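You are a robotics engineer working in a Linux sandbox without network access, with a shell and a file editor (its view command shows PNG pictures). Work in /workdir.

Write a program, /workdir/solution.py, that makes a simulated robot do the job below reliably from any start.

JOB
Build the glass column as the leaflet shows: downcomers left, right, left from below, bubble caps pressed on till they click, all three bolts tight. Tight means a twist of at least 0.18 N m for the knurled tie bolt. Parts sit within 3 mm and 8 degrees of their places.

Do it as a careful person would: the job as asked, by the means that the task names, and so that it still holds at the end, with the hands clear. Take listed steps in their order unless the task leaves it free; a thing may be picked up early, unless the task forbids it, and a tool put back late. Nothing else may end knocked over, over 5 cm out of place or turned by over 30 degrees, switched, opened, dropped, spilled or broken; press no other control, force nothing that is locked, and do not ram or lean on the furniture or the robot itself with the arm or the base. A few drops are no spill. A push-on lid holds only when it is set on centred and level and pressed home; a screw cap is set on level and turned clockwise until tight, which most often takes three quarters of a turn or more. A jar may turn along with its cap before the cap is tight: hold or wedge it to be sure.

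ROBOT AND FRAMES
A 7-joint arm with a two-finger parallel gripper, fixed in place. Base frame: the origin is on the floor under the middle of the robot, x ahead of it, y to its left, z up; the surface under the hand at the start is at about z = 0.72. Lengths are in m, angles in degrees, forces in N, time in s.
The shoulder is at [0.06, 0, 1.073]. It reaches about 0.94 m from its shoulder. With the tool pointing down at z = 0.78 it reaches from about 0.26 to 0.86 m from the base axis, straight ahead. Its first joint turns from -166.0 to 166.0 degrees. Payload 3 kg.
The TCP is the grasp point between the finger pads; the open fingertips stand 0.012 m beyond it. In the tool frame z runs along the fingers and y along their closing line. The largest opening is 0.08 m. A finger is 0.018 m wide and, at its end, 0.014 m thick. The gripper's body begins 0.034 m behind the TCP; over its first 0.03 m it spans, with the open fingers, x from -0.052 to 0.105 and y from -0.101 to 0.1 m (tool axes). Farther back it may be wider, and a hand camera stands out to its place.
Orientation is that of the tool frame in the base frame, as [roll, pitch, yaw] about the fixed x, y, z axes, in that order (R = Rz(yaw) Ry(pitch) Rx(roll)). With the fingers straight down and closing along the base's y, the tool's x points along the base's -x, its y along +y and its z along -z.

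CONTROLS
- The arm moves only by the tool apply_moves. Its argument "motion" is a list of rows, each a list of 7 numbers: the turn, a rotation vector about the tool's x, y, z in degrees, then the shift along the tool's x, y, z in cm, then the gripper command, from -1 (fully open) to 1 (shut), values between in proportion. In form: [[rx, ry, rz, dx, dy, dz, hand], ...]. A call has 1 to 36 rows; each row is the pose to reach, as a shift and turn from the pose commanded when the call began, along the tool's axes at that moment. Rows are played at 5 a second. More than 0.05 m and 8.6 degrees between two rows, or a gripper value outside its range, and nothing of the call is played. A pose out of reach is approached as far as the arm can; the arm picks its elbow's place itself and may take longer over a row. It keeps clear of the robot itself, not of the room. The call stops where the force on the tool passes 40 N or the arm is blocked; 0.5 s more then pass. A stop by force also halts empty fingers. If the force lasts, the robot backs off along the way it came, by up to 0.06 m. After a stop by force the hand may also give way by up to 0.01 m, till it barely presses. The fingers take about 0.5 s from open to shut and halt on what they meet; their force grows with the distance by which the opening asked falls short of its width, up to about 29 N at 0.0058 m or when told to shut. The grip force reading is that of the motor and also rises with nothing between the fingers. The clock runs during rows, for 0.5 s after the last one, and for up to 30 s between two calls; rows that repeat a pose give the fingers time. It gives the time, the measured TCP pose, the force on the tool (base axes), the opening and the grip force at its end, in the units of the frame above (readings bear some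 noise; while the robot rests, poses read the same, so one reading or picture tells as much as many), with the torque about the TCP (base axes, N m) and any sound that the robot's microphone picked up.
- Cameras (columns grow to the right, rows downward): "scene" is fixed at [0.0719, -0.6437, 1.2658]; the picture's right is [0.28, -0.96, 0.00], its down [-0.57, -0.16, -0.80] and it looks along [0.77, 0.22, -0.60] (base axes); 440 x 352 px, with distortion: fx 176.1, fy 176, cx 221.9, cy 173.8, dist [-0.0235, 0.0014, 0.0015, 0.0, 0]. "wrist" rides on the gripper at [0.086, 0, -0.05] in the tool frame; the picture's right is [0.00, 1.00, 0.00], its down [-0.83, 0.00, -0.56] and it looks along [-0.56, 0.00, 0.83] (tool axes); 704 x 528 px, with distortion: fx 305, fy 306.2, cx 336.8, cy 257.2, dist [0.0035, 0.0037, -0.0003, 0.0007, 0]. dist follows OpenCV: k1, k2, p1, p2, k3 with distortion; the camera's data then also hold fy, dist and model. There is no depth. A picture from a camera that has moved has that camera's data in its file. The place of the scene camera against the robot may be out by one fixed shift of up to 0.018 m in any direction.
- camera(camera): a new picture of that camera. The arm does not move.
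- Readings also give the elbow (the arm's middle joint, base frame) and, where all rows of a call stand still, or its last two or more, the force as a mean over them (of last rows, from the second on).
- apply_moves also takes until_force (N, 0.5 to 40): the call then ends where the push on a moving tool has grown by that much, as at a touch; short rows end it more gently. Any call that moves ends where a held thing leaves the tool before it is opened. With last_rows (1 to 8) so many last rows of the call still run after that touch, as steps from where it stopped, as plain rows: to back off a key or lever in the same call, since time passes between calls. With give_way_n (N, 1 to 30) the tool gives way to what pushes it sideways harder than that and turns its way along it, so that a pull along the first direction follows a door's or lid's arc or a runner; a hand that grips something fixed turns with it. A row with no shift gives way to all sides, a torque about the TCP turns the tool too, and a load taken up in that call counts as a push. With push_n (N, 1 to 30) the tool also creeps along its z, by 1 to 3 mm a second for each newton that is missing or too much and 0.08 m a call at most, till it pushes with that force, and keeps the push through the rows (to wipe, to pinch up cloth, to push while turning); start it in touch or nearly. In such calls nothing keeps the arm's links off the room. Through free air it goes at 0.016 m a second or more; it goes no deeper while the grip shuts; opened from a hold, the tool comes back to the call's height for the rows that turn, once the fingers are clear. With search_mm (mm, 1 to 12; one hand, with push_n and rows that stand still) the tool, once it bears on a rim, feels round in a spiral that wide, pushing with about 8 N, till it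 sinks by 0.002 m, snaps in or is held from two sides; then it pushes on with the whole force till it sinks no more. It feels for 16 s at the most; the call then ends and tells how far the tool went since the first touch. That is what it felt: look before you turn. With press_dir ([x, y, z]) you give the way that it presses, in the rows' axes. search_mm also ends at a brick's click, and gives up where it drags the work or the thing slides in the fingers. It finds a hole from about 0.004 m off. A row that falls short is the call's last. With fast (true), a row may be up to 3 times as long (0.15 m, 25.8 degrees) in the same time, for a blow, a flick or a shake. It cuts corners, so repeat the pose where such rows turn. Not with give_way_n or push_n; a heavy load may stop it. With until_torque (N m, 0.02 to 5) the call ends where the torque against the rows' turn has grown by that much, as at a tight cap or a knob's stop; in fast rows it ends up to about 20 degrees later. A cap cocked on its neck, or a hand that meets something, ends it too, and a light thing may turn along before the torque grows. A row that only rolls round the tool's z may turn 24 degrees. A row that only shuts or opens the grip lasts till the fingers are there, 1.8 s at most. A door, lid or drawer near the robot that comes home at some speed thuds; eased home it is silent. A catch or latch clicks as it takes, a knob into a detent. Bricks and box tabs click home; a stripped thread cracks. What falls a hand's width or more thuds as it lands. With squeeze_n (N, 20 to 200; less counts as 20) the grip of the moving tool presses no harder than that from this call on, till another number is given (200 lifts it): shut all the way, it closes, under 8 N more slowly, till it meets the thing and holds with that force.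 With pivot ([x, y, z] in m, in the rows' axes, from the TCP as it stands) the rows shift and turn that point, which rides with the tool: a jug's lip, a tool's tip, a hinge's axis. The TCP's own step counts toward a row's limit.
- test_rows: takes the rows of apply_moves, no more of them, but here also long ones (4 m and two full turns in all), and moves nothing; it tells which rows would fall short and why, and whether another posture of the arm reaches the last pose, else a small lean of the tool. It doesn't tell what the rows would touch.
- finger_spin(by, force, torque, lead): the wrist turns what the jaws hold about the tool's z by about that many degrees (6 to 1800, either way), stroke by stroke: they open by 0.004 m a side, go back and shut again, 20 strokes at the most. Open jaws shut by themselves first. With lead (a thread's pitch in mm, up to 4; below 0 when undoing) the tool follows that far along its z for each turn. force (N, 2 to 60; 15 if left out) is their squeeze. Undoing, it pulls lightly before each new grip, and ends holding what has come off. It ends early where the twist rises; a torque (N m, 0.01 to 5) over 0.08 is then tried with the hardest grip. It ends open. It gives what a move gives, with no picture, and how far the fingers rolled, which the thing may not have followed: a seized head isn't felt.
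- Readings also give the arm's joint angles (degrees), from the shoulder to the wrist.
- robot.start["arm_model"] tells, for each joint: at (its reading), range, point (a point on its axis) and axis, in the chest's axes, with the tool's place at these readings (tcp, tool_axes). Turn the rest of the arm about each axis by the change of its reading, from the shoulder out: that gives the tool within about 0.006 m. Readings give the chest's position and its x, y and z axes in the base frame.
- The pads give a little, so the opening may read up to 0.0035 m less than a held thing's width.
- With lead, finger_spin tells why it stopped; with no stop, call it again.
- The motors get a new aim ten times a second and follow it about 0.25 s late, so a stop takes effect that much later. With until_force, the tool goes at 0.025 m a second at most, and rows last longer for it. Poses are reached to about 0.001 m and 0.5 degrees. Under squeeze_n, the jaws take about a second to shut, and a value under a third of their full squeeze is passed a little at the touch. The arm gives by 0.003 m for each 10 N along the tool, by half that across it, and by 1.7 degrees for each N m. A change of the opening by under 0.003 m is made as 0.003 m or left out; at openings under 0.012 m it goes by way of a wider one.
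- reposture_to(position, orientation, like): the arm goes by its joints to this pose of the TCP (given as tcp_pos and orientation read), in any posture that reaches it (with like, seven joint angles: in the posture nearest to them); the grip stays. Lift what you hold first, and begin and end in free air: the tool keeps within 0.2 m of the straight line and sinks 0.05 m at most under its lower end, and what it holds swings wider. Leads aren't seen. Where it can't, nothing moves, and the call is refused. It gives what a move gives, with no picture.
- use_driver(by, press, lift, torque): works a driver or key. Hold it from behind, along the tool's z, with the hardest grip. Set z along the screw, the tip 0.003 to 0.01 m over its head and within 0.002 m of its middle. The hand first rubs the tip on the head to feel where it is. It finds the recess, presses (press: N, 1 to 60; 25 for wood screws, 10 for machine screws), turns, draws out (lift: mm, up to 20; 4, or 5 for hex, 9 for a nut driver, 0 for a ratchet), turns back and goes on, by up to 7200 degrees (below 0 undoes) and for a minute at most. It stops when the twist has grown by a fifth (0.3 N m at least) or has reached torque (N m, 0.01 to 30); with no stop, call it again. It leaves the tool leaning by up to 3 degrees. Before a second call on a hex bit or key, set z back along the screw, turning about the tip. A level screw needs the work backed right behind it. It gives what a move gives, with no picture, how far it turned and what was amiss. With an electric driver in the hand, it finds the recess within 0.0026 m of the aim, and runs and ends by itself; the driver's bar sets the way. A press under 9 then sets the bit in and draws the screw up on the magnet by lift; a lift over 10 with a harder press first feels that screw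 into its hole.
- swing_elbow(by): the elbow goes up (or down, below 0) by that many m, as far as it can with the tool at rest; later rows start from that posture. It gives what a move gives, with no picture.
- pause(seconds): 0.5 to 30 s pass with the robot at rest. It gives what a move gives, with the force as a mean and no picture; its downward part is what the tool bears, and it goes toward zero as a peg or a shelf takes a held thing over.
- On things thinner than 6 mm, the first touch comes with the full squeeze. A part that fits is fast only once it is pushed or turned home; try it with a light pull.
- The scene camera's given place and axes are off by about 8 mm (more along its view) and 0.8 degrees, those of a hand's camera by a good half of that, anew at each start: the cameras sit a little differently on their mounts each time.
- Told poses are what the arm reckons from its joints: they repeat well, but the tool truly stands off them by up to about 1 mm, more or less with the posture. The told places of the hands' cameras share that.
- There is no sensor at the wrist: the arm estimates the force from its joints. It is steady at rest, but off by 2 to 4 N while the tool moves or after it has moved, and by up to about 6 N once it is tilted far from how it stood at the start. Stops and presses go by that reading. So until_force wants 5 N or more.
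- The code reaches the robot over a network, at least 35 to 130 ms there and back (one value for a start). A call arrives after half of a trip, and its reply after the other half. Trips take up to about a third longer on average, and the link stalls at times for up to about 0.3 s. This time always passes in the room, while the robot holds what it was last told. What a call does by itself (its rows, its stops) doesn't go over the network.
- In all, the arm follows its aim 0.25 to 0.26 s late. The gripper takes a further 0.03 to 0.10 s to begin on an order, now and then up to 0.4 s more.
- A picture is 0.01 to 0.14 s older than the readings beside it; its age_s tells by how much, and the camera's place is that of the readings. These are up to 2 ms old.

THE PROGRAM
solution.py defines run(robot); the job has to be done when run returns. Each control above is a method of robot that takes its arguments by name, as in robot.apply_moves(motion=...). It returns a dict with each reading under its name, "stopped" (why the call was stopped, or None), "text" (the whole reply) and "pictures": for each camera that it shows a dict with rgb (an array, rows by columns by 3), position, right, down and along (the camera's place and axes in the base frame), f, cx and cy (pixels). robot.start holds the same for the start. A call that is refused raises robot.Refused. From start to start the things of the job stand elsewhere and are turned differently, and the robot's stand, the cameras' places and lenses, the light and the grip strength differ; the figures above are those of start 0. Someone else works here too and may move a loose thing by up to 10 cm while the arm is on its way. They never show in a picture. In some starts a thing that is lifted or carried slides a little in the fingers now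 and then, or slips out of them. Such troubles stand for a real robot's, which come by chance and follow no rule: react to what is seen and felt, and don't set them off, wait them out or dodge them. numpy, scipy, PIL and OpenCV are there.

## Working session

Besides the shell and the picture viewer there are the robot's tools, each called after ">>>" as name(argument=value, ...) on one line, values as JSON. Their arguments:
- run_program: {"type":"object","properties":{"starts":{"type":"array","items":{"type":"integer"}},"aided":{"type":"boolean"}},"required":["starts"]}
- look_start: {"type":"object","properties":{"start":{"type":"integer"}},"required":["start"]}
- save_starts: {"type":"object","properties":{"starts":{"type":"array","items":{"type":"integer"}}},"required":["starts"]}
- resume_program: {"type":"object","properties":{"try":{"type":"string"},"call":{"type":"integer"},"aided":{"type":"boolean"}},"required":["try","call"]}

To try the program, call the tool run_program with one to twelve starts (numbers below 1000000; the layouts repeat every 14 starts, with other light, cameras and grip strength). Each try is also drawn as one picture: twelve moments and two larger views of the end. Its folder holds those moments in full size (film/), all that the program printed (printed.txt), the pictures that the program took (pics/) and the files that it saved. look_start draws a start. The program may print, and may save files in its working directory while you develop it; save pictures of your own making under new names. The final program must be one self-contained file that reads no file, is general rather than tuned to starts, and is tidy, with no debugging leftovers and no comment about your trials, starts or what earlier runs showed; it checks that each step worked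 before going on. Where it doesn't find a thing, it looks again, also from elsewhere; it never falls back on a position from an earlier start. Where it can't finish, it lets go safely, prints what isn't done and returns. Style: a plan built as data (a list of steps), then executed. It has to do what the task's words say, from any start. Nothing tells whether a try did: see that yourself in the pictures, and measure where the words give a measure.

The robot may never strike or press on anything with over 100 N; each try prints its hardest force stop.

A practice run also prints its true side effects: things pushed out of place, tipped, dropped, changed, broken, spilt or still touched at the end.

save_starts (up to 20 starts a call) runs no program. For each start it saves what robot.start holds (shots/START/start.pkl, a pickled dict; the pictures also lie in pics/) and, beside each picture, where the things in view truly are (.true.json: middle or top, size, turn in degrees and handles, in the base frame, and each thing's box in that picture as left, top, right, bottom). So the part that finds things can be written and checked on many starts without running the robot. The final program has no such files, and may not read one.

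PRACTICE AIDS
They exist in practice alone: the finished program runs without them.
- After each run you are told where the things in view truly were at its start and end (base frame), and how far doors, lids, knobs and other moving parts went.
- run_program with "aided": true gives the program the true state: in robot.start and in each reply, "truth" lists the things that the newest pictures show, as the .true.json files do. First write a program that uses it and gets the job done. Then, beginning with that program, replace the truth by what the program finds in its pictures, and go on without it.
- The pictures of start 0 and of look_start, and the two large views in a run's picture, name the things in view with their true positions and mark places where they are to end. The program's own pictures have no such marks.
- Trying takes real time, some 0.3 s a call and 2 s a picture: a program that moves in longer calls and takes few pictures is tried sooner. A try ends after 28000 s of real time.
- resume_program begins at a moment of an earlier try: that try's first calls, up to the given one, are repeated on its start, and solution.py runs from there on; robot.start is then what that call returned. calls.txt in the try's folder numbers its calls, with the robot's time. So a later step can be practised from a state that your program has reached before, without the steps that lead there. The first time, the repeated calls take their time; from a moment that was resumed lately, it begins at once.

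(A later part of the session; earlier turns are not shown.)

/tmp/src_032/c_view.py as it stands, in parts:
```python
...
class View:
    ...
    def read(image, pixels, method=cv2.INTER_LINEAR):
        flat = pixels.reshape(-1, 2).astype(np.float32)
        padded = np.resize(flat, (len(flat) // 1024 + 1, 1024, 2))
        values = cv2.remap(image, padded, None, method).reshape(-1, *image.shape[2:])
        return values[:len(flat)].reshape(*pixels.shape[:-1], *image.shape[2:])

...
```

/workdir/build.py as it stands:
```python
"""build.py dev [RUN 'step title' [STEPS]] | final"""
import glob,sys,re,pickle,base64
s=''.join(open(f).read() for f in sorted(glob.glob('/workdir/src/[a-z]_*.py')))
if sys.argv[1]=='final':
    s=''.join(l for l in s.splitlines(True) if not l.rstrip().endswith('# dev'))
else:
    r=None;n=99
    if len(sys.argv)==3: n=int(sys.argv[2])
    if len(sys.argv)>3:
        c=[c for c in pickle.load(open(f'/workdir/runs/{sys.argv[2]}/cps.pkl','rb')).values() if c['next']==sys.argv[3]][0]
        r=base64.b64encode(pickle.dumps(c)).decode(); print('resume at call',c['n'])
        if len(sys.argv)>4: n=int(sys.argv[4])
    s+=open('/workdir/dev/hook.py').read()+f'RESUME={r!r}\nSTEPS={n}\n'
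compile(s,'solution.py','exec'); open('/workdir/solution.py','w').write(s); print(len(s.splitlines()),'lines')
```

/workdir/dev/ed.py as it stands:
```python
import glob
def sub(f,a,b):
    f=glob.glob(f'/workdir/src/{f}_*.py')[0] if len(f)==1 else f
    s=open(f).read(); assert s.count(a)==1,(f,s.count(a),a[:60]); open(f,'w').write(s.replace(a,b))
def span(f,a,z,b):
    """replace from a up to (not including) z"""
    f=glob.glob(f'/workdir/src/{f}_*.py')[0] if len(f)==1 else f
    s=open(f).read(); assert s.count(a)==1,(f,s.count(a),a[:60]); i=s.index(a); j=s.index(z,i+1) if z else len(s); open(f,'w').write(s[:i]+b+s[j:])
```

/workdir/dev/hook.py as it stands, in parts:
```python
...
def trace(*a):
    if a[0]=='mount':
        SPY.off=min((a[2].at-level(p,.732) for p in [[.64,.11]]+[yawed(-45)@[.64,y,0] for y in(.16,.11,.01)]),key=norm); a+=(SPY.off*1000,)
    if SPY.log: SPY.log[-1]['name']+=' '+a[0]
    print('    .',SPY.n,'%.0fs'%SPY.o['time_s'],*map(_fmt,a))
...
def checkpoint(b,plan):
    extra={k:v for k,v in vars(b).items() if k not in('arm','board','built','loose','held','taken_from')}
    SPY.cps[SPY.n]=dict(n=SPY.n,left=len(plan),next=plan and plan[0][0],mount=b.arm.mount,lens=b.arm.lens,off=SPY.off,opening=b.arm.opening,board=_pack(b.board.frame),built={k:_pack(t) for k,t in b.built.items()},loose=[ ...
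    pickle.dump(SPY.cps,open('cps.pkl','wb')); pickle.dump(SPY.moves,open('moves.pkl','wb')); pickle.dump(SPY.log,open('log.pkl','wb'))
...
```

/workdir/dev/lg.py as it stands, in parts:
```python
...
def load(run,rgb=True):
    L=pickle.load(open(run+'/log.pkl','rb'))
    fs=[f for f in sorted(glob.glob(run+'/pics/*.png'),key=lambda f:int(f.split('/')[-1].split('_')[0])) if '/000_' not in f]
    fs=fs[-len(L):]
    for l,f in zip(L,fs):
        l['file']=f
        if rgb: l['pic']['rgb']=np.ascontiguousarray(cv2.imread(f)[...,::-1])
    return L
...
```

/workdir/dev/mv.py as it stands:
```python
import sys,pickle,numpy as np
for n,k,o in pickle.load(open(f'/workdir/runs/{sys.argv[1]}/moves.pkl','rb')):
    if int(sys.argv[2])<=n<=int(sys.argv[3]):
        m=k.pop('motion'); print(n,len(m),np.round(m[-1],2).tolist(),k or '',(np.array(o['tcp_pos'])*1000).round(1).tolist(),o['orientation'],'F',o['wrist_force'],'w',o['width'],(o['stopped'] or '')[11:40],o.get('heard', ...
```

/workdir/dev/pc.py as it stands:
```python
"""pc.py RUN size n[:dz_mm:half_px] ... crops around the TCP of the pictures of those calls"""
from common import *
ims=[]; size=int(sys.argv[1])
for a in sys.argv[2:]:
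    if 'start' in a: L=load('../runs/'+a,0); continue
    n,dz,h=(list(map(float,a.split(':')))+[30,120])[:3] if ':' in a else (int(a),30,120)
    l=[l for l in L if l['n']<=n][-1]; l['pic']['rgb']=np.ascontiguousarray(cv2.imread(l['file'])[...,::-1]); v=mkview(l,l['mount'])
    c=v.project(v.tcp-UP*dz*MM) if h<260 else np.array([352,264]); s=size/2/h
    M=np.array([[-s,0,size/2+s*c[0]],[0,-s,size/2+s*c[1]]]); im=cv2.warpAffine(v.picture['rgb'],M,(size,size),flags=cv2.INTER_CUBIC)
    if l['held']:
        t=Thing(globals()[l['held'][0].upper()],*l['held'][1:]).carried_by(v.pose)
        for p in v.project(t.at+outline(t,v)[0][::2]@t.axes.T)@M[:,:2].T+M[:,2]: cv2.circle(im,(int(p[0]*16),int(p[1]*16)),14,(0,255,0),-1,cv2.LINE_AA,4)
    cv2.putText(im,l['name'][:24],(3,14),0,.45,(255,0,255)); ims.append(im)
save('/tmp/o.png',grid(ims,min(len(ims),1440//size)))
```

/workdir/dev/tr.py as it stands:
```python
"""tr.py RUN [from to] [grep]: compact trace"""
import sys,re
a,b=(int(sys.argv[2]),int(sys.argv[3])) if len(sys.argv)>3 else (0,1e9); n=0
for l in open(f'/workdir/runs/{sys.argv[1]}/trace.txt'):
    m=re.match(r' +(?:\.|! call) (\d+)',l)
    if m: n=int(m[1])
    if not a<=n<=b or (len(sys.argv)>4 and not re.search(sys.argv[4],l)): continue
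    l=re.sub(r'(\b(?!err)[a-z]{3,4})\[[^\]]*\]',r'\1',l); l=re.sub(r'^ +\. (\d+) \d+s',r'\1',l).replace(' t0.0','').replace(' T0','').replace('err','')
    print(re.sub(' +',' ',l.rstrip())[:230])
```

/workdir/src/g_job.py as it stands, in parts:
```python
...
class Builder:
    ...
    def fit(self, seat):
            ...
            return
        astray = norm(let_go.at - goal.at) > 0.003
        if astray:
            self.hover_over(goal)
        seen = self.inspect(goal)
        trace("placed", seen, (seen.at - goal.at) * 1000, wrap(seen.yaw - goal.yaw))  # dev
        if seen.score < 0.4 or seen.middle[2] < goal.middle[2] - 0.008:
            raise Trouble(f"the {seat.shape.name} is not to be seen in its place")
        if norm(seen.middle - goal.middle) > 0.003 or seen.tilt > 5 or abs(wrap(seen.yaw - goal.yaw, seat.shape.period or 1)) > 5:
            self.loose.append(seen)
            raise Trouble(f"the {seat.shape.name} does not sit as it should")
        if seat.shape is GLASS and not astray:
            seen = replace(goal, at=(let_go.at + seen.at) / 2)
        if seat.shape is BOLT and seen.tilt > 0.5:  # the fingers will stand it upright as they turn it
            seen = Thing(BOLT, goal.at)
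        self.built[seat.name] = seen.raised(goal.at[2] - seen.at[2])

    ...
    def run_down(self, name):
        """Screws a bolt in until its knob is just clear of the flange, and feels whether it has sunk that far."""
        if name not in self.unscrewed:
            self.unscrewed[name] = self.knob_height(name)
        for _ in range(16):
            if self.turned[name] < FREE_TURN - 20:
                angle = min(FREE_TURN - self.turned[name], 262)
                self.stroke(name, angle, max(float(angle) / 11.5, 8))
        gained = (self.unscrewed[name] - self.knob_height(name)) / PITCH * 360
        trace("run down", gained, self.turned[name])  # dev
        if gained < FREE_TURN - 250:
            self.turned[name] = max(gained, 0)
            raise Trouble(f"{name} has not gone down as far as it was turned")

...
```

```bash
cd /workdir/dev; python - <<'E'
from ed import *
sub('g','seat.shape.period or 1)) > 5','seat.shape.period or 1)) > 3.5')
sub('g','FREE_TURN - 250','FREE_TURN - 300')
sub('hook.py',"extra={k:v for k,v in","extra={k:pickle.loads(pickle.dumps(v)) for k,v in")
E
cd ..; python build.py dev 033_start115 'fit downcomer 3' 2; python - <<'E'
import pickle
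print([(c['n'],c['next']) for c in pickle.load(open('/workdir/runs/033_start115/cps.pkl','rb')).values()][-7:])
E
```

```text
resume at call 355
1482 lines
[(117, 'fit glass 2'), (135, 'fit plate 2'), (203, 'fit downcomer 2'), (294, 'fit cap 2'), (317, 'fit glass 3'), (337, 'fit plate 3'), (355, 'fit downcomer 3')]
```

>>> resume_program(try="033_start115", call=355, aided=true)

```text
start 115: the program ran to its end; ended at 656 s after 59 calls; force stops 0; side effects: none; picture: runs/034_start115/film.png
truly, at the start (base frame, m): sight glass middle [0.79, 0.495, 0.749], turned 127.0 degrees; bubble plate middle [0.77, 0.28, 0.75], turned 90.0 degrees; brass downcomer middle [0.595, -0.04, 0.75], turned -90.0 degrees; sight glass middle [0.765, 0.38, 0.749], turned -90.0 degrees; bubble plate middle [0.68, 0.28, 0.75], turned -90.0 degrees; brass downcomer middle [0.599, -0.081, 0.75], turned 13.0 degrees; sight glass middle [0.674, 0.518, 0.749], turned 71.0 degrees; bubble plate middle [0.59, 0.28, 0.75], turned 90.0 degrees; brass downcomer middle [0.595, -0.15, 0.75], turned -90.0 degrees; sight glass middle [0.624, 0.407, 0.749], turned 131.0 degrees; three-lobed head flange middle [0.648, -0.235, 0.757], turned -90.0 degrees; dial thermometer middle [0.709, -0.115, 0.751], turned -138.0 degrees; bubble cap middle [0.629, -0.033, 0.741], turned 24.0 degrees; bubble cap middle [0.655, -0.095, 0.741], turned -90.0 degrees; bubble cap middle [0.655, -0.15, 0.741], turned -90.0 degrees; knurled tie bolt middle [0.77, -0.05, 0.821], turned -90.0 degrees
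truly, at the end (base frame, m): sight glass middle [0.79, 0.495, 0.749], turned 127.0 degrees; bubble plate middle [0.641, 0.11, 0.866], turned 89.0 degrees; sight glass middle [0.64, 0.11, 0.769], turned -105.0 degrees; bubble plate middle [0.64, 0.109, 0.792], turned 91.0 degrees; brass downcomer middle [0.641, 0.128, 0.863], turned 107.0 degrees; sight glass middle [0.641, 0.11, 0.843], turned 101.0 degrees; bubble plate middle [0.641, 0.11, 0.829], turned -91.0 degrees; sight glass middle [0.64, 0.109, 0.806], turned 100.0 degrees; three-lobed head flange middle [0.648, -0.235, 0.757], turned -90.0 degrees; dial thermometer middle [0.709, -0.115, 0.751], turned -138.0 degrees; bubble cap middle [0.641, 0.109, 0.873], turned -49.0 degrees; column foot middle [0.645, 0.11, 0.744], turned -90.0 degrees; column kit board middle [0.67, 0.11, 0.748], turned -90.0 degrees
the column is built
```

```bash
cd /workdir/dev; python tr.py 034_start115 | cut -c1-150 | head -24; cd ..; python build.py dev 033_start115 'fit downcomer 2' 1; cat dev/drop.py
```

```text
fit downcomer 3
355 way 15.58 h69 l-0 h135 l0
359 examined down s83 t90.0 [0.0,-0.2,0.2] T90;
359 way 15.20 h68 l0 h135 l-0
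364 in hand down s72 t89.9 [0.2,-0.8,0.4] T89; down s72 t89.9 [0.2,-0.8,0.3] T89;
366 in hand down s66 t90.1 [0.1,-0.3,0.2] T89; down s66 t90.1 [0.1,-0.3,0.0] T89;
367 lined up [ 11.55 -11.18 20.95]
368 lowered [ 0.51 -0.19 0.25] [-0.7 1.1 2.9]
370 way 14.01 h135 l-45 h90 l45
374 examined down s79 t90.0 [-0.2,0.8,-0.5] T90;
374 way 14.46 h135 l-45 h90 l45
379 in hand down s90 t90.3 [-0.9,0.7,-0.2] T89; down s90 t90.3 [-0.9,0.7,-0.3] T89;
381 in hand down s77 t0.2 [0.3,-0.8,-0.4] T1; down s77 t0.2 [0.2,-0.8,-0.4] T1;
382 lined up [0.46 0.36 5.3 ]
383 lowered [ 0.05 0.36 -1. ] [ 0.4 0.4 -0.2]
386 swing_elbow 41.3 32.1 [0.1 0.3 0.1] [0. 0. 0.1] 0.022 0.022 None
390 placed down s90 [0.3,-0.4,0.4]; [0.34 0.59 0.42] -0.01
fit cap 3
390 way 4.64 h30 l0 h89 l-0
394 examined cap s76 [0.2,-0.3,-0.6];
394 way 4.65 h30 l-0 h89 l-0
399 in hand cap s78 t0.3 [-0.3,0.0,-0.7]; cap s78 t0.3 [-0.3,0.0,-0.8];
401 in hand cap s62 [-0.1,-0.4,0.4]; cap s62 [-0.1,-0.4,0.6];
402 lined up [-0.11 0.5 4.81]
resume at call 203
1482 lines

# ---- drop test
_take=Builder.take; _done=set()
def _dropping(self,thing,grasp):
    _take(self,thing,grasp); arm=self.arm; k=len(self.built)
    rng=np.random.default_rng(int(abs(arm.mount[0])*1e4)+k)
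    if k in _done or rng.uniform()>DROP.get(thing.shape.name,0): _done.add(k); return
    _done.add(k); h=rng.uniform(*HEIGHT); p=grasp.raised(h).shifted(toward(rng.uniform(0,360))*rng.uniform(*SIDE)*(thing.shape is not BOLT))
    arm.go(p.turned(rot(toward(rng.uniform(0,360))*TILT),p.at),step=.015); arm.grip(arm.width+.008); arm.play([arm.aim]*4); arm.grip(SHUT); arm.look()
    T=sorted((q for q in SPY.truth if thing.shape.name in q['name']),key=lambda q:norm(thing.middle-q['centre']))
    print('  DROP %s h%.0f'%(thing.shape.name[:5],h*1000),T and '%.0fmm T%d'%(norm(thing.middle-T[0]['centre'])*1000,T[0]['tilt']))
    raise Trouble('')
Builder.take=_dropping
```

>>> resume_program(try="033_start115", call=203, aided=true)

```text
start 115: the program ran to its end; ended at 339 s after 30 calls; force stops 0; side effects: none; picture: runs/035_start115/film.png
truly, at the start (base frame, m): sight glass middle [0.79, 0.495, 0.749], turned 127.0 degrees; bubble plate middle [0.77, 0.28, 0.75], turned 90.0 degrees; brass downcomer middle [0.595, -0.04, 0.75], turned -90.0 degrees; sight glass middle [0.765, 0.38, 0.749], turned -90.0 degrees; bubble plate middle [0.68, 0.28, 0.75], turned -90.0 degrees; brass downcomer middle [0.599, -0.081, 0.75], turned 13.0 degrees; sight glass middle [0.674, 0.518, 0.749], turned 71.0 degrees; bubble plate middle [0.59, 0.28, 0.75], turned 90.0 degrees; brass downcomer middle [0.595, -0.15, 0.75], turned -90.0 degrees; sight glass middle [0.624, 0.407, 0.749], turned 131.0 degrees; three-lobed head flange middle [0.648, -0.235, 0.757], turned -90.0 degrees; dial thermometer middle [0.709, -0.115, 0.751], turned -138.0 degrees; bubble cap middle [0.629, -0.033, 0.741], turned 24.0 degrees; bubble cap middle [0.655, -0.095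, 0.741], turned -90.0 degrees; bubble cap middle [0.655, -0.15, 0.741], turned -90.0 degrees; knurled tie bolt middle [0.77, -0.05, 0.821], turned -90.0 degrees
truly, at the end (base frame, m): sight glass middle [0.79, 0.495, 0.749], turned 127.0 degrees; bubble plate middle [0.77, 0.28, 0.75], turned 90.0 degrees; sight glass middle [0.64, 0.11, 0.769], turned -105.0 degrees; bubble plate middle [0.641, 0.11, 0.792], turned 91.0 degrees; brass downcomer middle [0.64, 0.092, 0.826], turned 27.0 degrees; sight glass middle [0.674, 0.518, 0.749], turned 71.0 degrees; bubble plate middle [0.641, 0.11, 0.829], turned -91.0 degrees; sight glass middle [0.641, 0.11, 0.806], turned 101.0 degrees; column foot middle [0.645, 0.11, 0.744], turned -90.0 degrees; column kit board middle [0.67, 0.11, 0.748], turned -90.0 degrees; column leaflet middle [0.945, 0.39, 0.853], turned -90.0 degrees
the column is built
```

```bash
cd /workdir/dev; python tr.py 035_start115 | cut -c1-150 | head -24; cd ..; rm -rf /tmp/src_035; cp -r src /tmp/src_035; python build.py dev 14; cat dev/drop.py >> solution.py; echo "DROP=dict(downcomer=.8,cap=.8); HEIGHT=(.025,.06); SIDE=(0,.02); TILT=0" >> solution.py
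```

```text
fit downcomer 2
203 way 2.00 h45 l-0 h90 l-0
207 examined down s99 t3.5 [-0.2,0.3,0.6] T5;
207 way 2.08 h75 l-4 h90 l-0
212 in hand down s82 t3.4 [-0.1,0.2,0.3] T6; down s84 t7.4 [-0.3,-0.5,0.4] T6;
214 in hand down s78 t0.2 [0.2,-0.4,0.7] T2; down s78 t0.2 [0.2,-0.4,0.7] T2;
217 lined up [-0.2 0.6 5.74]
218 lowered [ 0.27 0.34 16.34] [ 0.5 -0.7 0.6]
220 in hand down s78 t0.2 [0.5,-0.8,0.1] T2; down s78 t0.2 [0.5,-0.8,0.1] T2;
221 lined up [-0.4 0.2 4.64]
222 lowered [-0.53 0.54 16.34] [-1.4 0.2 0.3]
224 in hand down s74 t0.2 [0.6,-1.5,0.0] T2; down s74 t0.2 [0.6,-1.5,0.1] T2;
225 lined up [ 0.1 -1.5 4.54]
226 lowered [0.08 0.04 0.44] [ 2.7 -0.5 5.7]
232 placed down s87 [0.5,-0.3,0.2]; [ 0.35 -0.34 0.16] -0.00
the column is built
1482 lines
```

>>> run_program(starts=[126,127,129,130,132,135,137,139], aided=true)

```text
start 126: the program ran to its end; ended at 1036 s after 572 calls; force stops 0; side effects: none; picture: runs/036_start126/film.png
truly, at the start (base frame, m): sight glass middle [0.933, -0.145, 0.749], turned -14.0 degrees; bubble plate middle [0.778, -0.311, 0.75], turned 45.0 degrees; brass downcomer middle [0.444, -0.414, 0.748], turned -86.0 degrees; sight glass middle [0.845, -0.237, 0.749], turned -135.0 degrees; bubble plate middle [0.714, -0.248, 0.75], turned -135.0 degrees; brass downcomer middle [0.389, -0.453, 0.75], turned -135.0 degrees; sight glass middle [0.841, -0.054, 0.749], turned -159.0 degrees; bubble plate middle [0.65, -0.184, 0.75], turned 45.0 degrees; brass downcomer middle [0.35, -0.492, 0.75], turned -135.0 degrees; sight glass middle [0.765, -0.115, 0.749], turned -105.0 degrees; three-lobed head flange middle [0.327, -0.589, 0.757], turned -135.0 degrees; dial thermometer middle [0.348, -0.358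, 0.736], turned 160.0 degrees; bubble cap middle [0.51, -0.47, 0.741], turned -129.0 degrees; bubble cap middle [0.431, -0.495, 0.741], turned -135.0 degrees; bubble cap middle [0.413, -0.611, 0.741], turned 65.0 degrees; knurled tie bolt middle [0.544, -0.545, 0.821], turned -135.0 degrees
truly, at the end (base frame, m): sight glass middle [0.933, -0.145, 0.749], turned -14.0 degrees; bubble plate middle [0.565, -0.341, 0.866], turned 45.0 degrees; sight glass middle [0.566, -0.34, 0.769], turned -150.0 degrees; bubble plate middle [0.566, -0.34, 0.792], turned 45.0 degrees; sight glass middle [0.565, -0.341, 0.843], turned 140.0 degrees; bubble plate middle [0.566, -0.34, 0.829], turned -136.0 degrees; brass downcomer middle [0.578, -0.328, 0.863], turned -67.0 degrees; sight glass middle [0.566, -0.34, 0.806], turned -135.0 degrees; three-lobed head flange middle [0.327, -0.589, 0.757], turned -135.0 degrees; dial thermometer middle [0.348, -0.358, 0.736], turned 160.0 degrees; bubble cap middle [0.565, -0.341, 0.873], turned 168.0 degrees; knurled tie bolt middle [0.544, -0.545, 0.821], turned -135.0 degrees; knurled tie bolt middle [0.484, -0.605, 0.821], turned -135.0 degrees; knurled tie bolt middle [0.424, -0.665, 0.821], turned -135.0 degrees; column foot middle [0.569, -0.343, 0.744], turned -135.0 degrees; column kit board middle [0.587, -0.361, 0.748], turned -135.0 degrees
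 DROP downc h49 14mm T0 | DROP cap h44 14mm T0 | the fingers did not close on the cap | DROP cap h38 6mm T0 | DROP downc h54 18mm T0 | DROP cap h55 15mm T0 |the column is built

start 127: the program ran to its end; ended at 764 s after 369 calls; force stops 0; side effects: none; picture: runs/036_start127/film.png
truly, at the start (base frame, m): sight glass middle [0.769, 0.495, 0.749], turned 77.0 degrees; bubble plate middle [0.77, 0.28, 0.75], turned 90.0 degrees; brass downcomer middle [0.595, -0.04, 0.75], turned -90.0 degrees; sight glass middle [0.765, 0.38, 0.749], turned -90.0 degrees; bubble plate middle [0.68, 0.28, 0.75], turned -90.0 degrees; brass downcomer middle [0.595, -0.095, 0.75], turned -90.0 degrees; sight glass middle [0.654, 0.527, 0.749], turned 134.0 degrees; bubble plate middle [0.59, 0.28, 0.75], turned 90.0 degrees; brass downcomer middle [0.595, -0.15, 0.75], turned -90.0 degrees; sight glass middle [0.64, 0.424, 0.749], turned -154.0 degrees; three-lobed head flange middle [0.648, -0.235, 0.757], turned -90.0 degrees; dial thermometer middle [0.812, 0.043, 0.751], turned -88.0 degrees; bubble cap middle [0.749, -0.011, 0.741], turned -17.0 degrees; bubble cap middle [0.64, -0.094, 0.741], turned -168.0 degrees; bubble cap middle [0.738, -0.177, 0.741], turned -37.0 degrees; knurled tie bolt middle [0.77, -0.05, 0.821], turned -90.0 degrees
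truly, at the end (base frame, m): sight glass middle [0.769, 0.495, 0.749], turned 77.0 degrees; bubble plate middle [0.77, 0.28, 0.75], turned 90.0 degrees; brass downcomer middle [0.595, -0.04, 0.75], turned -90.0 degrees; sight glass middle [0.635, 0.03, 0.765], turned -115.0 degrees; bubble plate middle [0.634, 0.03, 0.788], turned 75.0 degrees; brass downcomer middle [0.595, -0.095, 0.75], turned -90.0 degrees; sight glass middle [0.654, 0.527, 0.749], turned 134.0 degrees; bubble plate middle [0.645, 0.09, 0.765], turned 91.0 degrees; sight glass middle [0.64, 0.424, 0.749], turned -154.0 degrees; three-lobed head flange middle [0.648, -0.235, 0.757], turned -90.0 degrees; dial thermometer middle [0.812, 0.043, 0.751], turned -88.0 degrees; bubble cap middle [0.749, -0.011, 0.741], turned -17.0 degrees; bubble cap middle [0.64, -0.094, 0.741], turned -168.0 degrees; bubble cap middle [0.738, -0.177, 0.741], turned -37.0 degrees; knurled tie bolt middle [0.77, -0.05, 0.821], turned -90.0 degrees; knurled tie bolt middle [0.77, -0.135, 0.821], turned -90.0 degrees
 stopped in row 4: the held thing left the tool | stopped in row 4: the held thing left the tool | the plate is not to be seen in its place | the plate does not go into its place | the plate is no longer where it was | the plate is not to be seen in its place | the plate is no longer where it was |not done: fit plate 1, fit downcomer 1,

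start 129: the program ran to its end; ended at 542 s after 362 calls; force stops 0; side effects: none; picture: runs/036_start129/film.png
truly, at the start (base frame, m): sight glass middle [0.79, 0.495, 0.749], turned 127.0 degrees; bubble plate middle [0.77, 0.28, 0.75], turned 90.0 degrees; brass downcomer middle [0.595, -0.04, 0.75], turned -90.0 degrees; sight glass middle [0.765, 0.38, 0.749], turned -90.0 degrees; bubble plate middle [0.68, 0.28, 0.75], turned -90.0 degrees; brass downcomer middle [0.599, -0.081, 0.75], turned 13.0 degrees; sight glass middle [0.674, 0.518, 0.749], turned 71.0 degrees; bubble plate middle [0.59, 0.28, 0.75], turned 90.0 degrees; brass downcomer middle [0.595, -0.15, 0.75], turned -90.0 degrees; sight glass middle [0.624, 0.407, 0.749], turned 131.0 degrees; three-lobed head flange middle [0.648, -0.235, 0.757], turned -90.0 degrees; dial thermometer middle [0.709, -0.115, 0.751], turned -138.0 degrees; bubble cap middle [0.629, -0.033, 0.741], turned 24.0 degrees; bubble cap middle [0.655, -0.095, 0.741], turned -90.0 degrees; bubble cap middle [0.655, -0.15, 0.741], turned -90.0 degrees; knurled tie bolt middle [0.77, -0.05, 0.821], turned -90.0 degrees
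truly, at the end (base frame, m): sight glass middle [0.79, 0.495, 0.749], turned 127.0 degrees; bubble plate middle [0.64, 0.11, 0.866], turned 90.0 degrees; sight glass middle [0.64, 0.11, 0.769], turned -105.0 degrees; bubble plate middle [0.641, 0.11, 0.792], turned 89.0 degrees; sight glass middle [0.64, 0.11, 0.843], turned 101.0 degrees; bubble plate middle [0.64, 0.11, 0.829], turned -90.0 degrees; brass downcomer middle [0.64, 0.128, 0.863], turned -60.0 degrees; sight glass middle [0.641, 0.11, 0.806], turned 100.0 degrees; three-lobed head flange middle [0.648, -0.235, 0.757], turned -90.0 degrees; dial thermometer middle [0.709, -0.115, 0.751], turned -138.0 degrees; bubble cap middle [0.64, 0.11, 0.873], turned -30.0 degrees; column foot middle [0.645, 0.11, 0.744], turned -90.0 degrees; column kit board middle [0.67, 0.11, 0.748], turned -90.0 degrees
 DROP downc h34 18mm T0 | DROP cap h56 2mm T0 |the column is built

start 130: the program ran to its end; ended at 1103 s after 665 calls; force stops 1, the hardest at 40 N; side effects: none; picture: runs/036_start130/film.png
truly, at the start (base frame, m): sight glass middle [0.742, 0.518, 0.749], turned -44.0 degrees; bubble plate middle [0.77, 0.28, 0.75], turned 90.0 degrees; brass downcomer middle [0.613, 0.0, 0.748], turned 178.0 degrees; sight glass middle [0.765, 0.38, 0.749], turned -90.0 degrees; bubble plate middle [0.68, 0.28, 0.75], turned -90.0 degrees; brass downcomer middle [0.595, -0.095, 0.75], turned -90.0 degrees; sight glass middle [0.639, 0.478, 0.749], turned 125.0 degrees; bubble plate middle [0.59, 0.28, 0.75], turned 90.0 degrees; brass downcomer middle [0.595, -0.15, 0.75], turned -90.0 degrees; sight glass middle [0.685, 0.384, 0.749], turned 83.0 degrees; three-lobed head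 flange middle [0.648, -0.235, 0.757], turned -90.0 degrees; dial thermometer middle [0.53, 0.029, 0.751], turned 16.0 degrees; bubble cap middle [0.707, -0.011, 0.741], turned -80.0 degrees; bubble cap middle [0.655, -0.095, 0.741], turned -90.0 degrees; bubble cap middle [0.655, -0.15, 0.741], turned -90.0 degrees; knurled tie bolt middle [0.77, -0.05, 0.821], turned -90.0 degrees
truly, at the end (base frame, m): sight glass middle [0.742, 0.518, 0.749], turned -44.0 degrees; bubble plate middle [0.64, 0.11, 0.866], turned 90.0 degrees; sight glass middle [0.641, 0.11, 0.806], turned -75.0 degrees; bubble plate middle [0.641, 0.11, 0.792], turned 90.0 degrees; brass downcomer middle [0.64, 0.127, 0.863], turned 67.0 degrees; sight glass middle [0.641, 0.11, 0.843], turned 127.0 degrees; bubble plate middle [0.64, 0.11, 0.829], turned -86.0 degrees; sight glass middle [0.64, 0.11, 0.769], turned 53.0 degrees; three-lobed head flange middle [0.648, -0.235, 0.757], turned -90.0 degrees; dial thermometer middle [0.53, 0.029, 0.751], turned 16.0 degrees; bubble cap middle [0.641, 0.11, 0.873], turned -123.0 degrees; knurled tie bolt middle [0.77, -0.05, 0.821], turned -90.0 degrees; knurled tie bolt middle [0.77, -0.135, 0.821], turned -90.0 degrees; column foot middle [0.645, 0.11, 0.744], turned -90.0 degrees; column kit board middle [0.67, 0.11, 0.748], turned -90.0 degrees
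 DROP cap h45 16mm T0 | DROP downc h55 33mm T90 | DROP cap h33 43mm T180 | the cap does not go into its place | the cap does not go into its place | the downcomer does not go into its place | DROP cap h58 9mm T0 |the column is built

start 132: the program ran to its end; ended at 676 s after 447 calls; force stops 0; side effects: none; picture: runs/036_start132/film.png
truly, at the start (base frame, m): sight glass middle [0.806, -0.276, 0.749], turned -135.0 degrees; bubble plate middle [0.672, -0.417, 0.75], turned 45.0 degrees; sight glass middle [0.748, -0.359, 0.749], turned -137.0 degrees; bubble plate middle [0.608, -0.354, 0.75], turned -135.0 degrees; sight glass middle [0.733, -0.172, 0.749], turned 176.0 degrees; bubble plate middle [0.544, -0.29, 0.75], turned 45.0 degrees; sight glass middle [0.642, -0.256, 0.749], turned 108.0 degrees; three-lobed head flange middle [0.221, -0.695, 0.757], turned -135.0 degrees; dial thermometer middle [0.504, -0.609, 0.751], turned 27.0 degrees; bubble cap middle [0.424, -0.585, 0.741], turned 85.0 degrees; bubble cap middle [0.325, -0.601, 0.741], turned -135.0 degrees; bubble cap middle [0.282, -0.622, 0.741], turned -78.0 degrees; knurled tie bolt middle [0.438, -0.651, 0.821], turned -135.0 degrees; knurled tie bolt middle [0.378, -0.711, 0.821], turned -135.0 degrees; knurled tie bolt middle [0.318, -0.771, 0.821], turned -135.0 degrees; column foot middle [0.463, -0.449, 0.744], turned -135.0 degrees
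truly, at the end (base frame, m): sight glass middle [0.46, -0.446, 0.843], turned -90.0 degrees; bubble plate middle [0.46, -0.445, 0.866], turned 45.0 degrees; sight glass middle [0.46, -0.446, 0.806], turned 178.0 degrees; bubble plate middle [0.46, -0.445, 0.792], turned 45.0 degrees; brass downcomer middle [0.447, -0.459, 0.826], turned -90.0 degrees; sight glass middle [0.733, -0.172, 0.749], turned 176.0 degrees; bubble plate middle [0.46, -0.446, 0.829], turned -135.0 degrees; brass downcomer middle [0.473, -0.432, 0.863], turned -15.0 degrees; sight glass middle [0.46, -0.446, 0.769], turned 93.0 degrees; three-lobed head flange middle [0.221, -0.695, 0.757], turned -135.0 degrees; dial thermometer middle [0.504, -0.609, 0.751], turned 27.0 degrees; bubble cap middle [0.46, -0.445, 0.872], turned -123.0 degrees; knurled tie bolt middle [0.439, -0.652, 0.821], turned -135.0 degrees; knurled tie bolt middle [0.378, -0.711, 0.821], turned -135.0 degrees; knurled tie bolt middle [0.318, -0.771, 0.821], turned -135.0 degrees; column foot middle [0.463, -0.449, 0.744], turned -135.0 degrees
 DROP cap h35 25mm T0 | DROP downc h60 17mm T0 | DROP cap h29 19mm T0 | DROP downc h59 17mm T0 |the column is built

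start 135: the program ran to its end; ended at 1372 s after 714 calls; force stops 0; side effects: none; picture: runs/036_start135/film.png
truly, at the start (base frame, m): sight glass middle [0.872, -0.262, 0.746], turned 35.0 degrees; bubble plate middle [0.672, -0.417, 0.75], turned 45.0 degrees; brass downcomer middle [0.364, -0.501, 0.748], turned 170.0 degrees; sight glass middle [0.739, -0.343, 0.749], turned -135.0 degrees; bubble plate middle [0.608, -0.354, 0.75], turned -135.0 degrees; brass downcomer middle [0.283, -0.559, 0.75], turned -135.0 degrees; sight glass middle [0.752, -0.161, 0.749], turned -76.0 degrees; bubble plate middle [0.544, -0.29, 0.75], turned 45.0 degrees; brass downcomer middle [0.244, -0.598, 0.75], turned -135.0 degrees; sight glass middle [0.668, -0.272, 0.749], turned -135.0 degrees; three-lobed head flange middle [0.221, -0.695, 0.757], turned -135.0 degrees; dial thermometer middle [0.576, -0.576, 0.751], turned 156.0 degrees; bubble cap middle [0.364, -0.562, 0.741], turned -135.0 degrees; bubble cap middle [0.325, -0.601, 0.741], turned -135.0 degrees; bubble cap middle [0.286, -0.64, 0.741], turned -135.0 degrees; knurled tie bolt middle [0.438, -0.651, 0.821], turned -135.0 degrees
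truly, at the end (base frame, m): sight glass middle [0.872, -0.262, 0.745], turned 35.0 degrees; bubble plate middle [0.461, -0.448, 0.866], turned 45.0 degrees; sight glass middle [0.46, -0.446, 0.806], turned -180.0 degrees; sight glass middle [0.461, -0.447, 0.843], turned -121.0 degrees; sight glass middle [0.46, -0.446, 0.769], turned -150.0 degrees; three-lobed head flange middle [0.221, -0.695, 0.757], turned -135.0 degrees; dial thermometer middle [0.576, -0.576, 0.751], turned 156.0 degrees; bubble cap middle [0.672, -0.153, 0.742], turned 98.0 degrees; knurled tie bolt middle [0.438, -0.651, 0.821], turned -135.0 degrees; knurled tie bolt middle [0.378, -0.711, 0.821], turned -135.0 degrees; knurled tie bolt middle [0.318, -0.771, 0.821], turned -135.0 degrees; column leaflet middle [0.873, -0.463, 0.853], turned -135.0 degrees; column foot middle [0.463, -0.449, 0.744], turned -135.0 degrees; column kit board middle [0.481, -0.467, 0.748], turned -135.0 degrees
 stopped in row 4: the held thing left the tool | DROP downc h54 19mm T0 | stopped in row 4: the held thing left the tool | DROP downc h37 17mm T0 | DROP cap h35 38mm T180 | DROP cap h51 4mm T180 | the cap does not go into its place | the fingers did not close on the cap | the fingers did not close on the cap | the fingers did not close on the cap | the fingers did not close on the cap |not done: fit cap 3

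start 137: the program ran to its end; ended at 1377 s after 757 calls; force stops 0; side effects: none; picture: runs/036_start137/film.png
truly, at the start (base frame, m): sight glass middle [0.782, 0.511, 0.749], turned -42.0 degrees; bubble plate middle [0.77, 0.28, 0.75], turned 90.0 degrees; brass downcomer middle [0.595, -0.04, 0.75], turned -90.0 degrees; sight glass middle [0.796, 0.367, 0.749], turned -172.0 degrees; bubble plate middle [0.68, 0.28, 0.75], turned -90.0 degrees; brass downcomer middle [0.595, -0.095, 0.75], turned -90.0 degrees; sight glass middle [0.658, 0.526, 0.749], turned 176.0 degrees; bubble plate middle [0.59, 0.28, 0.75], turned 90.0 degrees; brass downcomer middle [0.595, -0.15, 0.75], turned -90.0 degrees; sight glass middle [0.684, 0.364, 0.749], turned 11.0 degrees; three-lobed head flange middle [0.648, -0.235, 0.757], turned -90.0 degrees; dial thermometer middle [0.5, -0.062, 0.736], turned 95.0 degrees; bubble cap middle [0.637, -0.015, 0.741], turned -13.0 degrees; bubble cap middle [0.655, -0.095, 0.741], turned -90.0 degrees; bubble cap middle [0.655, -0.15, 0.741], turned -90.0 degrees; knurled tie bolt middle [0.77, -0.05, 0.821], turned -90.0 degrees
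truly, at the end (base frame, m): sight glass middle [0.782, 0.511, 0.749], turned -42.0 degrees; bubble plate middle [0.643, 0.11, 0.866], turned 91.0 degrees; sight glass middle [0.641, 0.11, 0.806], turned -127.0 degrees; bubble plate middle [0.641, 0.109, 0.792], turned 90.0 degrees; sight glass middle [0.642, 0.11, 0.843], turned -155.0 degrees; bubble plate middle [0.642, 0.11, 0.829], turned -90.0 degrees; sight glass middle [0.641, 0.11, 0.769], turned -4.0 degrees; three-lobed head flange middle [0.648, -0.235, 0.757], turned -90.0 degrees; dial thermometer middle [0.5, -0.064, 0.736], turned 95.0 degrees; bubble cap middle [0.573, 0.471, 0.742], turned -88.0 degrees; column leaflet middle [0.946, 0.385, 0.853], turned -89.0 degrees; column foot middle [0.645, 0.11, 0.744], turned -90.0 degrees; column kit board middle [0.67, 0.11, 0.748], turned -90.0 degrees
 DROP downc h37 53mm T90 | DROP cap h26 4mm T0 | DROP downc h41 22mm T90 | DROP cap h41 1mm T0 | DROP downc h47 1mm T90 | DROP cap h37 39mm T180 | the cap does not go into its place | the cap does not go into its place | the cap does not go into its place | the cap is no longer where it was | the cap is no longer where it was |not done: fit cap 3

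start 139: the program ran to its end; ended at 1100 s after 587 calls; force stops 1, the hardest at 40 N; side effects: none; picture: runs/036_start139/film.png
truly, at the start (base frame, m): sight glass middle [0.912, -0.17, 0.749], turned -135.0 degrees; bubble plate middle [0.778, -0.311, 0.75], turned 45.0 degrees; brass downcomer middle [0.428, -0.414, 0.75], turned -135.0 degrees; sight glass middle [0.845, -0.237, 0.749], turned -135.0 degrees; bubble plate middle [0.714, -0.247, 0.75], turned -135.0 degrees; brass downcomer middle [0.389, -0.453, 0.75], turned -135.0 degrees; sight glass middle [0.821, -0.052, 0.749], turned -100.0 degrees; bubble plate middle [0.651, -0.184, 0.75], turned 45.0 degrees; brass downcomer middle [0.35, -0.491, 0.75], turned -135.0 degrees; sight glass middle [0.758, -0.144, 0.749], turned 100.0 degrees; three-lobed head flange middle [0.327, -0.589, 0.757], turned -135.0 degrees; dial thermometer middle [0.6, -0.511, 0.751], turned 44.0 degrees; bubble cap middle [0.471, -0.44, 0.741], turned 33.0 degrees; bubble cap middle [0.431, -0.495, 0.741], turned -135.0 degrees; bubble cap middle [0.392, -0.534, 0.741], turned -135.0 degrees; knurled tie bolt middle [0.545, -0.544, 0.821], turned -135.0 degrees
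truly, at the end (base frame, m): sight glass middle [0.912, -0.17, 0.749], turned -135.0 degrees; bubble plate middle [0.778, -0.311, 0.75], turned 45.0 degrees; brass downcomer middle [0.553, -0.357, 0.833], turned -97.0 degrees; sight glass middle [0.558, -0.343, 0.808], turned -104.0 degrees; bubble plate middle [0.56, -0.343, 0.794], turned 49.0 degrees; sight glass middle [0.821, -0.052, 0.749], turned -100.0 degrees; bubble plate middle [0.556, -0.344, 0.831], turned -136.0 degrees; brass downcomer middle [0.35, -0.491, 0.75], turned -132.0 degrees; sight glass middle [0.562, -0.342, 0.772], turned 86.0 degrees; three-lobed head flange middle [0.327, -0.589, 0.757], turned -135.0 degrees; dial thermometer middle [0.6, -0.511, 0.751], turned 44.0 degrees; bubble cap middle [0.431, -0.495, 0.741], turned -135.0 degrees; bubble cap middle [0.392, -0.534, 0.741], turned -135.0 degrees; knurled tie bolt middle [0.545, -0.544, 0.821], turned -135.0 degrees; knurled tie bolt middle [0.484, -0.605, 0.821], turned -135.0 degrees; knurled tie bolt middle [0.424, -0.665, 0.821], turned -135.0 degrees
 DROP downc h42 42mm T90 | DROP cap h54 8mm T0 | the fingers met something above the plate | the plate does not sit as it should | DROP downc h49 10mm T90 | the downcomer does not sit as it should | the fingers met something above the downcomer | the fingers met something above the downcomer | the fingers did not close on the downcomer | stopped in row 4: the force on the tool passed its limit at 40 N (the readings are from after the  |not done: fit downcomer 2, fit cap 2, fi
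```

```bash
cd /workdir/dev; python tr.py 036_start127 36 260 | grep -v 'lined up\|swing_el\| foot foot' | cut -c1-165 | head -64
```

```text
36 survey 18 flan s93 [0.2,-0.3,0.8] y-0/-90; plat s68 [-0.1,0.1,1.1] y-90/-90; plat s64 [-0.1,-0.1,1.0] y90/90; plat s63 [0.2,-0.1,0.9] y-92/90; bolt s71 [-0.8,-170
fit glass 1
36 way 1.44 h30 l5 h15 l5
40 examined glas s89 [-0.2,-0.1,0.3];
40 way 1.62 h30 l5 h15 l5
45 in hand glas s53 t0.1 [-0.2,-0.1,0.6]; glas s53 t0.1 [-0.2,-0.0,0.3];
47 in hand glas s70 t0.2 [-0.4,-0.3,-0.1]; glas s70 t0.2 [-0.4,-0.2,-0.2];
49 lowered [-0.34 0.04 0.34] [0.8 0.1 2.8]
54 placed glas s87 [-0.1,0.0,0.3]; [-0.1 0. 0.31] -0.01
fit plate 1
54 way 0.28 h90 l-0 h-90 l-0
58 examined plat s80 [-0.2,-0.0,0.2] y-90/-90;
58 way 0.26 h90 l-0 h-90 l-0
 ! call 62 stopped in row 4: the held thing left the tool; the commanded pose is now the measured one {} [0.6808, 0.2804, 0.7914] [0.1, -0.4, -1.3] 0.0
 stopped in row 4: the held thing left the tool
fit plate 1
86 survey 17 flan s91 [-0.2,0.1,1.1] y-0/-90; plat s72 [-0.1,-0.2,0.4] y90/90; plat s70 [-0.3,-0.3,0.8] y-90/-89; plat s52 [-0.0,-0.0,0.8] y92/90; bolt s78 [-0.5,-17
90 review glas s95 [-0.2,0.1,0.5]; [-0.01 0.05 0.52]
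90 way 0.29 h15 l-0 h-165 l-0
94 examined plat s78 [-0.3,-0.4,0.0] y-90/-89;
94 way 0.30 h15 l-0 h-165 l-0
99 in hand plat s86 t0.2 [-0.4,-0.7,-0.4] y-90/-89; plat s86 t0.2 [-0.4,-0.7,-0.6] y-90/-89;
 ! call 101 stopped in row 4: the held thing left the tool; the commanded pose is now the measured one {} [0.6406, 0.112, 0.8275] [0.6, -0.1, 0.5] 0.0
 stopped in row 4: the held thing left the tool
109 placed plat s26 t4.5 [-5.1,-14.5,-2.8] y60/77; [-1.92 -0.63 2.25] -29.80
 the plate is not to be seen in its place
fit plate 1
133 survey 16 flan s96 [0.2,-0.0,0.3] y-0/-90; plat s67 [-0.1,-0.2,0.1] y90/90; plat s43 [0.2,2.7,-3.3] y60/90; bolt s78 [-0.6,-170.5,0.8] y-0/-90; bolt s77 [0.4,-0.
155 survey 16 flan s98 [0.3,0.0,-0.1] y-0/-90; plat s70 [0.5,-0.2,1.2] y90/90; plat s45 [-0.1,3.1,-5.3] y62/90; bolt s73 [-0.3,-0.4,0.8] y-0/-90; bolt s71 [-0.8,-0.2
159 review glas s54 [-0.2,0.1,0.1]; [-0.02 0.04 0.13]
159 way 0.08 h60 l0 h60 l-0
163 examined plat s79 [-0.1,0.2,-0.5] y90/90;
163 way 0.09 h60 l0 h60 l-0
168 in hand plat s86 t0.1 [0.1,-0.2,-0.4] y90/90; plat s86 t0.1 [0.1,-0.2,-0.7] y90/90;
170 in hand plat s75 t0.1 [0.4,-0.2,0.1] y90/90; plat s75 t0.1 [0.4,-0.2,-0.2] y90/90;
173 lowered [ 1.48 0.34 12.47] [-0.1 0.3 -4.2]
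175 in hand plat s34 t0.9 [0.1,0.9,-1.5] T3 y90/85; plat s34 t0.9 [0.0,0.9,-2.1] T3 y90/85;
177 lowered [ 2.58 1.94 11.47] [-0.7 0.2 -3.4]
179 in hand plat s27 t0.5 [0.4,1.1,-3.3] T7 y90/77; plat s27 t0.5 [0.4,1.1,-3.4] T7 y90/77;
182 lowered [ 1.03 -0.34 10.77] [ 2. -0.8 -4.5]
184 in hand plat s28 t0.7 [0.3,0.7,-4.7] T7 y90/75; plat s28 t0.7 [0.3,0.7,-5.0] T7 y90/75;
187 lowered [ 0.82 0.81 10.17] [ 0.6 0.5 -4.2]
 the plate does not go into its place
190 in hand plat s19 t0.4 [1.2,1.5,-4.3] T11 y89/74; plat s19 t0.4 [1.2,1.5,-4.6] T11 y89/74;
193 lowered [1.04 0.43 0.1 ] [0.6 1.1 2.1]
fit plate 1
217 survey 16 flan s93 [-0.1,0.2,0.8] y-0/-90; plat s53 [1.0,-0.5,0.4] y76/74; plat s48 [0.6,2.2,-3.5] y89/90; bolt s79 [-0.7,-170.7,0.9] y-0/-90; bolt s74 [-0.6,-85
239 survey 17 flan s94 [-0.2,-0.0,1.3] y-0/-90; plat s55 [-0.0,-0.2,0.3] y74/74; plat s48 [-0.2,0.2,-0.2] y92/90; plat s30 [-2.4,-1.2,-26.3] T10 y76/69; bolt s79 [-0
243 review glas s23 t2.8 [-5.6,31.1,-19.6] T10; [ 2.32 -5.57 -18.57]
243 way 2.60 h91 l-0 h105 l-0
247 examined plat s18 t4.6 [-1.2,-1.7,-26.9] T10 y168/69;
 the plate is no longer where it was
fit plate 1
```

```bash
cd /workdir/dev; python - <<'E'
import glob,re,pickle,numpy as np
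for f in sorted(glob.glob('/workdir/runs/0[123]*/trace.txt')):
    L=open(f).read().splitlines(); step=''; ih=0
    for i,l in enumerate(L):
        if not l.startswith(' '): step=l
        if ' way ' in l: ih=0
        if 'in hand' in l: ih+=1
        if '! call' in l and 'left the tool' in l:
            r=f.split('/')[3]; s=int(r.split('start')[1])
            nxt=[x.strip()[:50] for x in L[i+2:i+5] if re.match('  [a-z]',x)]
            print(r,'L%d'%(s%14),step[4:],'phase',ih,re.search(r'row \d+',l)[0],re.search(r'\{\} (\[[^\]]*\])',l)[1] if '{}' in l else l[-90:-40],nxt[:1])
E
```

```text
013_start0 L0 cap 2 phase 0 row 2 [0.4603, -0.2436, 0.7504] []
013_start1 L1 flange phase 1 row 4 [0.6347, -0.2355, 0.9123] []
013_start9 L9 plate 3 phase 0 row 4 [0.6699, -0.4176, 0.7913] []
016_start12 L12 ten the bolts phase 2 row 6 [0.6959, 0.1122, 0.9166] ["the fingers did not close on a bolt's knob"]
019_start29 L1 plate 1 phase 0 row 4 [0.6808, 0.279, 0.7914] []
019_start39 L11 cap 1 phase 0 row 4 [0.6361, -0.0142, 0.7738] []
022_start49 L7 plate 3 phase 1 row 4 [0.7698, 0.2804, 0.8998] ['the plate is not to be seen in its place']
022_start49 L7 plate 3 phase 1 row 3 [0.7789, 0.286, 0.8986] ['the plate is not to be seen in its place']
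022_start51 L9 bolt 3 phase 0 row 6 [0.3171, -0.7696, 0.9626] []
022_start53 L11 the thermometer phase 0 row 4 [0.4872, -0.0665, 0.7725] []
023_start70 L0 flange phase 0 row 4 [0.3175, -0.5799, 0.7945] []
023_start73 L3 glass 1 phase 1 row 7 [0.6926, 0.2245, 0.8045] []
023_start79 L9 glass 2 phase 1 row 4 [0.7388, -0.3428, 0.82] []
023_start79 L9 plate 2 phase 0 row 4 [0.5448, -0.2906, 0.7916] []
028_start92 L8 plate 3 phase 1 row 4 [0.672, -0.4158, 0.9021] []
028_start94 L10 glass 3 phase 0 row 4 [0.6192, 0.4709, 0.7837] []
028_start94 L10 bolt 3 phase 0 row 5 [0.7701, -0.2199, 0.9611] []
031_start104 L6 glass 3 phase 1 row 4 [0.8054, -0.2759, 0.8883] []
031_start105 L7 downcomer 3 phase 1 row 4 [0.5957, -0.149, 0.9216] []
031_start99 L1 plate 1 phase 1 row 12 [0.6641, 0.2106, 0.8273] []
031_start99 L1 plate 1 phase 1 row 12 [0.6513, 0.1624, 0.8277] ['the plate is not to be seen in its place']
031_start99 L1 plate 3 phase 1 row 4 [0.7695, 0.2802, 0.9012] []
031_start99 L1 bolt 1 phase 0 row 5 [0.7698, -0.0498, 0.9605] []
033_start112 L0 downcomer 3 phase 1 row 10 e is now the measured one {'heard': 'thud'} [0.488 []
033_start113 L1 plate 2 phase 1 row 5 [0.5917, 0.27, 0.8646] []
033_start113 L1 flange phase 1 row 5 [0.6342, -0.2349, 0.9413] []
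033_start116 L4 flange phase 1 row 4 [0.6363, -0.2345, 0.9177] []
033_start124 L12 cap 2 phase 1 row 10 se is now the measured one {'heard': 'thud'} [0.64 []
033_start124 L12 cap 2 phase 0 row 4 [0.6489, 0.0001, 0.7754] []
033_start125 L13 bolt 1 phase 0 row 4 [0.5457, -0.544, 0.9512] []
036_start127 L1 plate 1 phase 0 row 4 [0.6808, 0.2804, 0.7914] []
036_start127 L1 plate 1 phase 1 row 4 [0.6406, 0.112, 0.8275] ['the plate is not to be seen in its place']
036_start135 L9 plate 1 phase 0 row 4 [0.6077, -0.3544, 0.7906] []
036_start135 L9 downcomer 1 phase 0 row 4 [0.3819, -0.5069, 0.7921] []
```

```bash
cd /workdir/dev; python pc.py 360 036_start127 99:15:150 107:60:150 109:70:150 157:50:150 159:70:170 170:25:170 175:25:170 243:70:259; python mv.py 036_start127 99 109
```

```text
100 21 [0.06, -0.02, -148.36, 6.98, -12.62, -3.73, 1.0]  [647.1, 139.9, 828.3] [179.9, 0.1, -16.5] F [1.4, -0.5, 0.3] w 0.011  
101 5 [0.02, 0.04, -31.28, 0.15, 3.03, 0.01, 1.0]  [640.6, 112.0, 827.5] [180.0, -0.1, 13.2] F [0.6, -0.1, 0.5] w 0.0 row 4: the held thing left th 
102 2 [0.0, 0.0, 0.0, 0.0, 0.0, 0.0, 0.45]  [640.6, 112.2, 827.6] [180.0, -0.1, 13.1] F [0.6, -0.1, 0.6] w 0.0221  
103 4 [0.0, 0.0, 0.0, 0.01, 0.0, -3.5, 0.45]  [640.4, 112.1, 862.6] [180.0, -0.1, 13.1] F [-0.2, 1.3, 0.2] w 0.0221  
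105 19 [-0.22, 0.04, 146.85, -0.04, 0.15, -0.0, 0.45]  [640.3, 110.4, 863.2] [179.9, 0.3, -133.7] F [0.3, 1.1, 0.8] w 0.0221  
106 9 [0.02, 0.05, 46.37, 0.04, -0.03, 1.96, 0.45]  [640.6, 109.7, 843.3] [-179.9, 0.1, 179.9] F [1.2, 1.2, 0.5] w 0.0221  
108 3 [0.0, 0.0, 0.0, -7.0, 0.0, -2.0, 0.0]  [710.3, 109.7, 863.4] [-179.9, 0.0, 179.9] F [0.3, 0.6, 0.6] w 0.0401  
```

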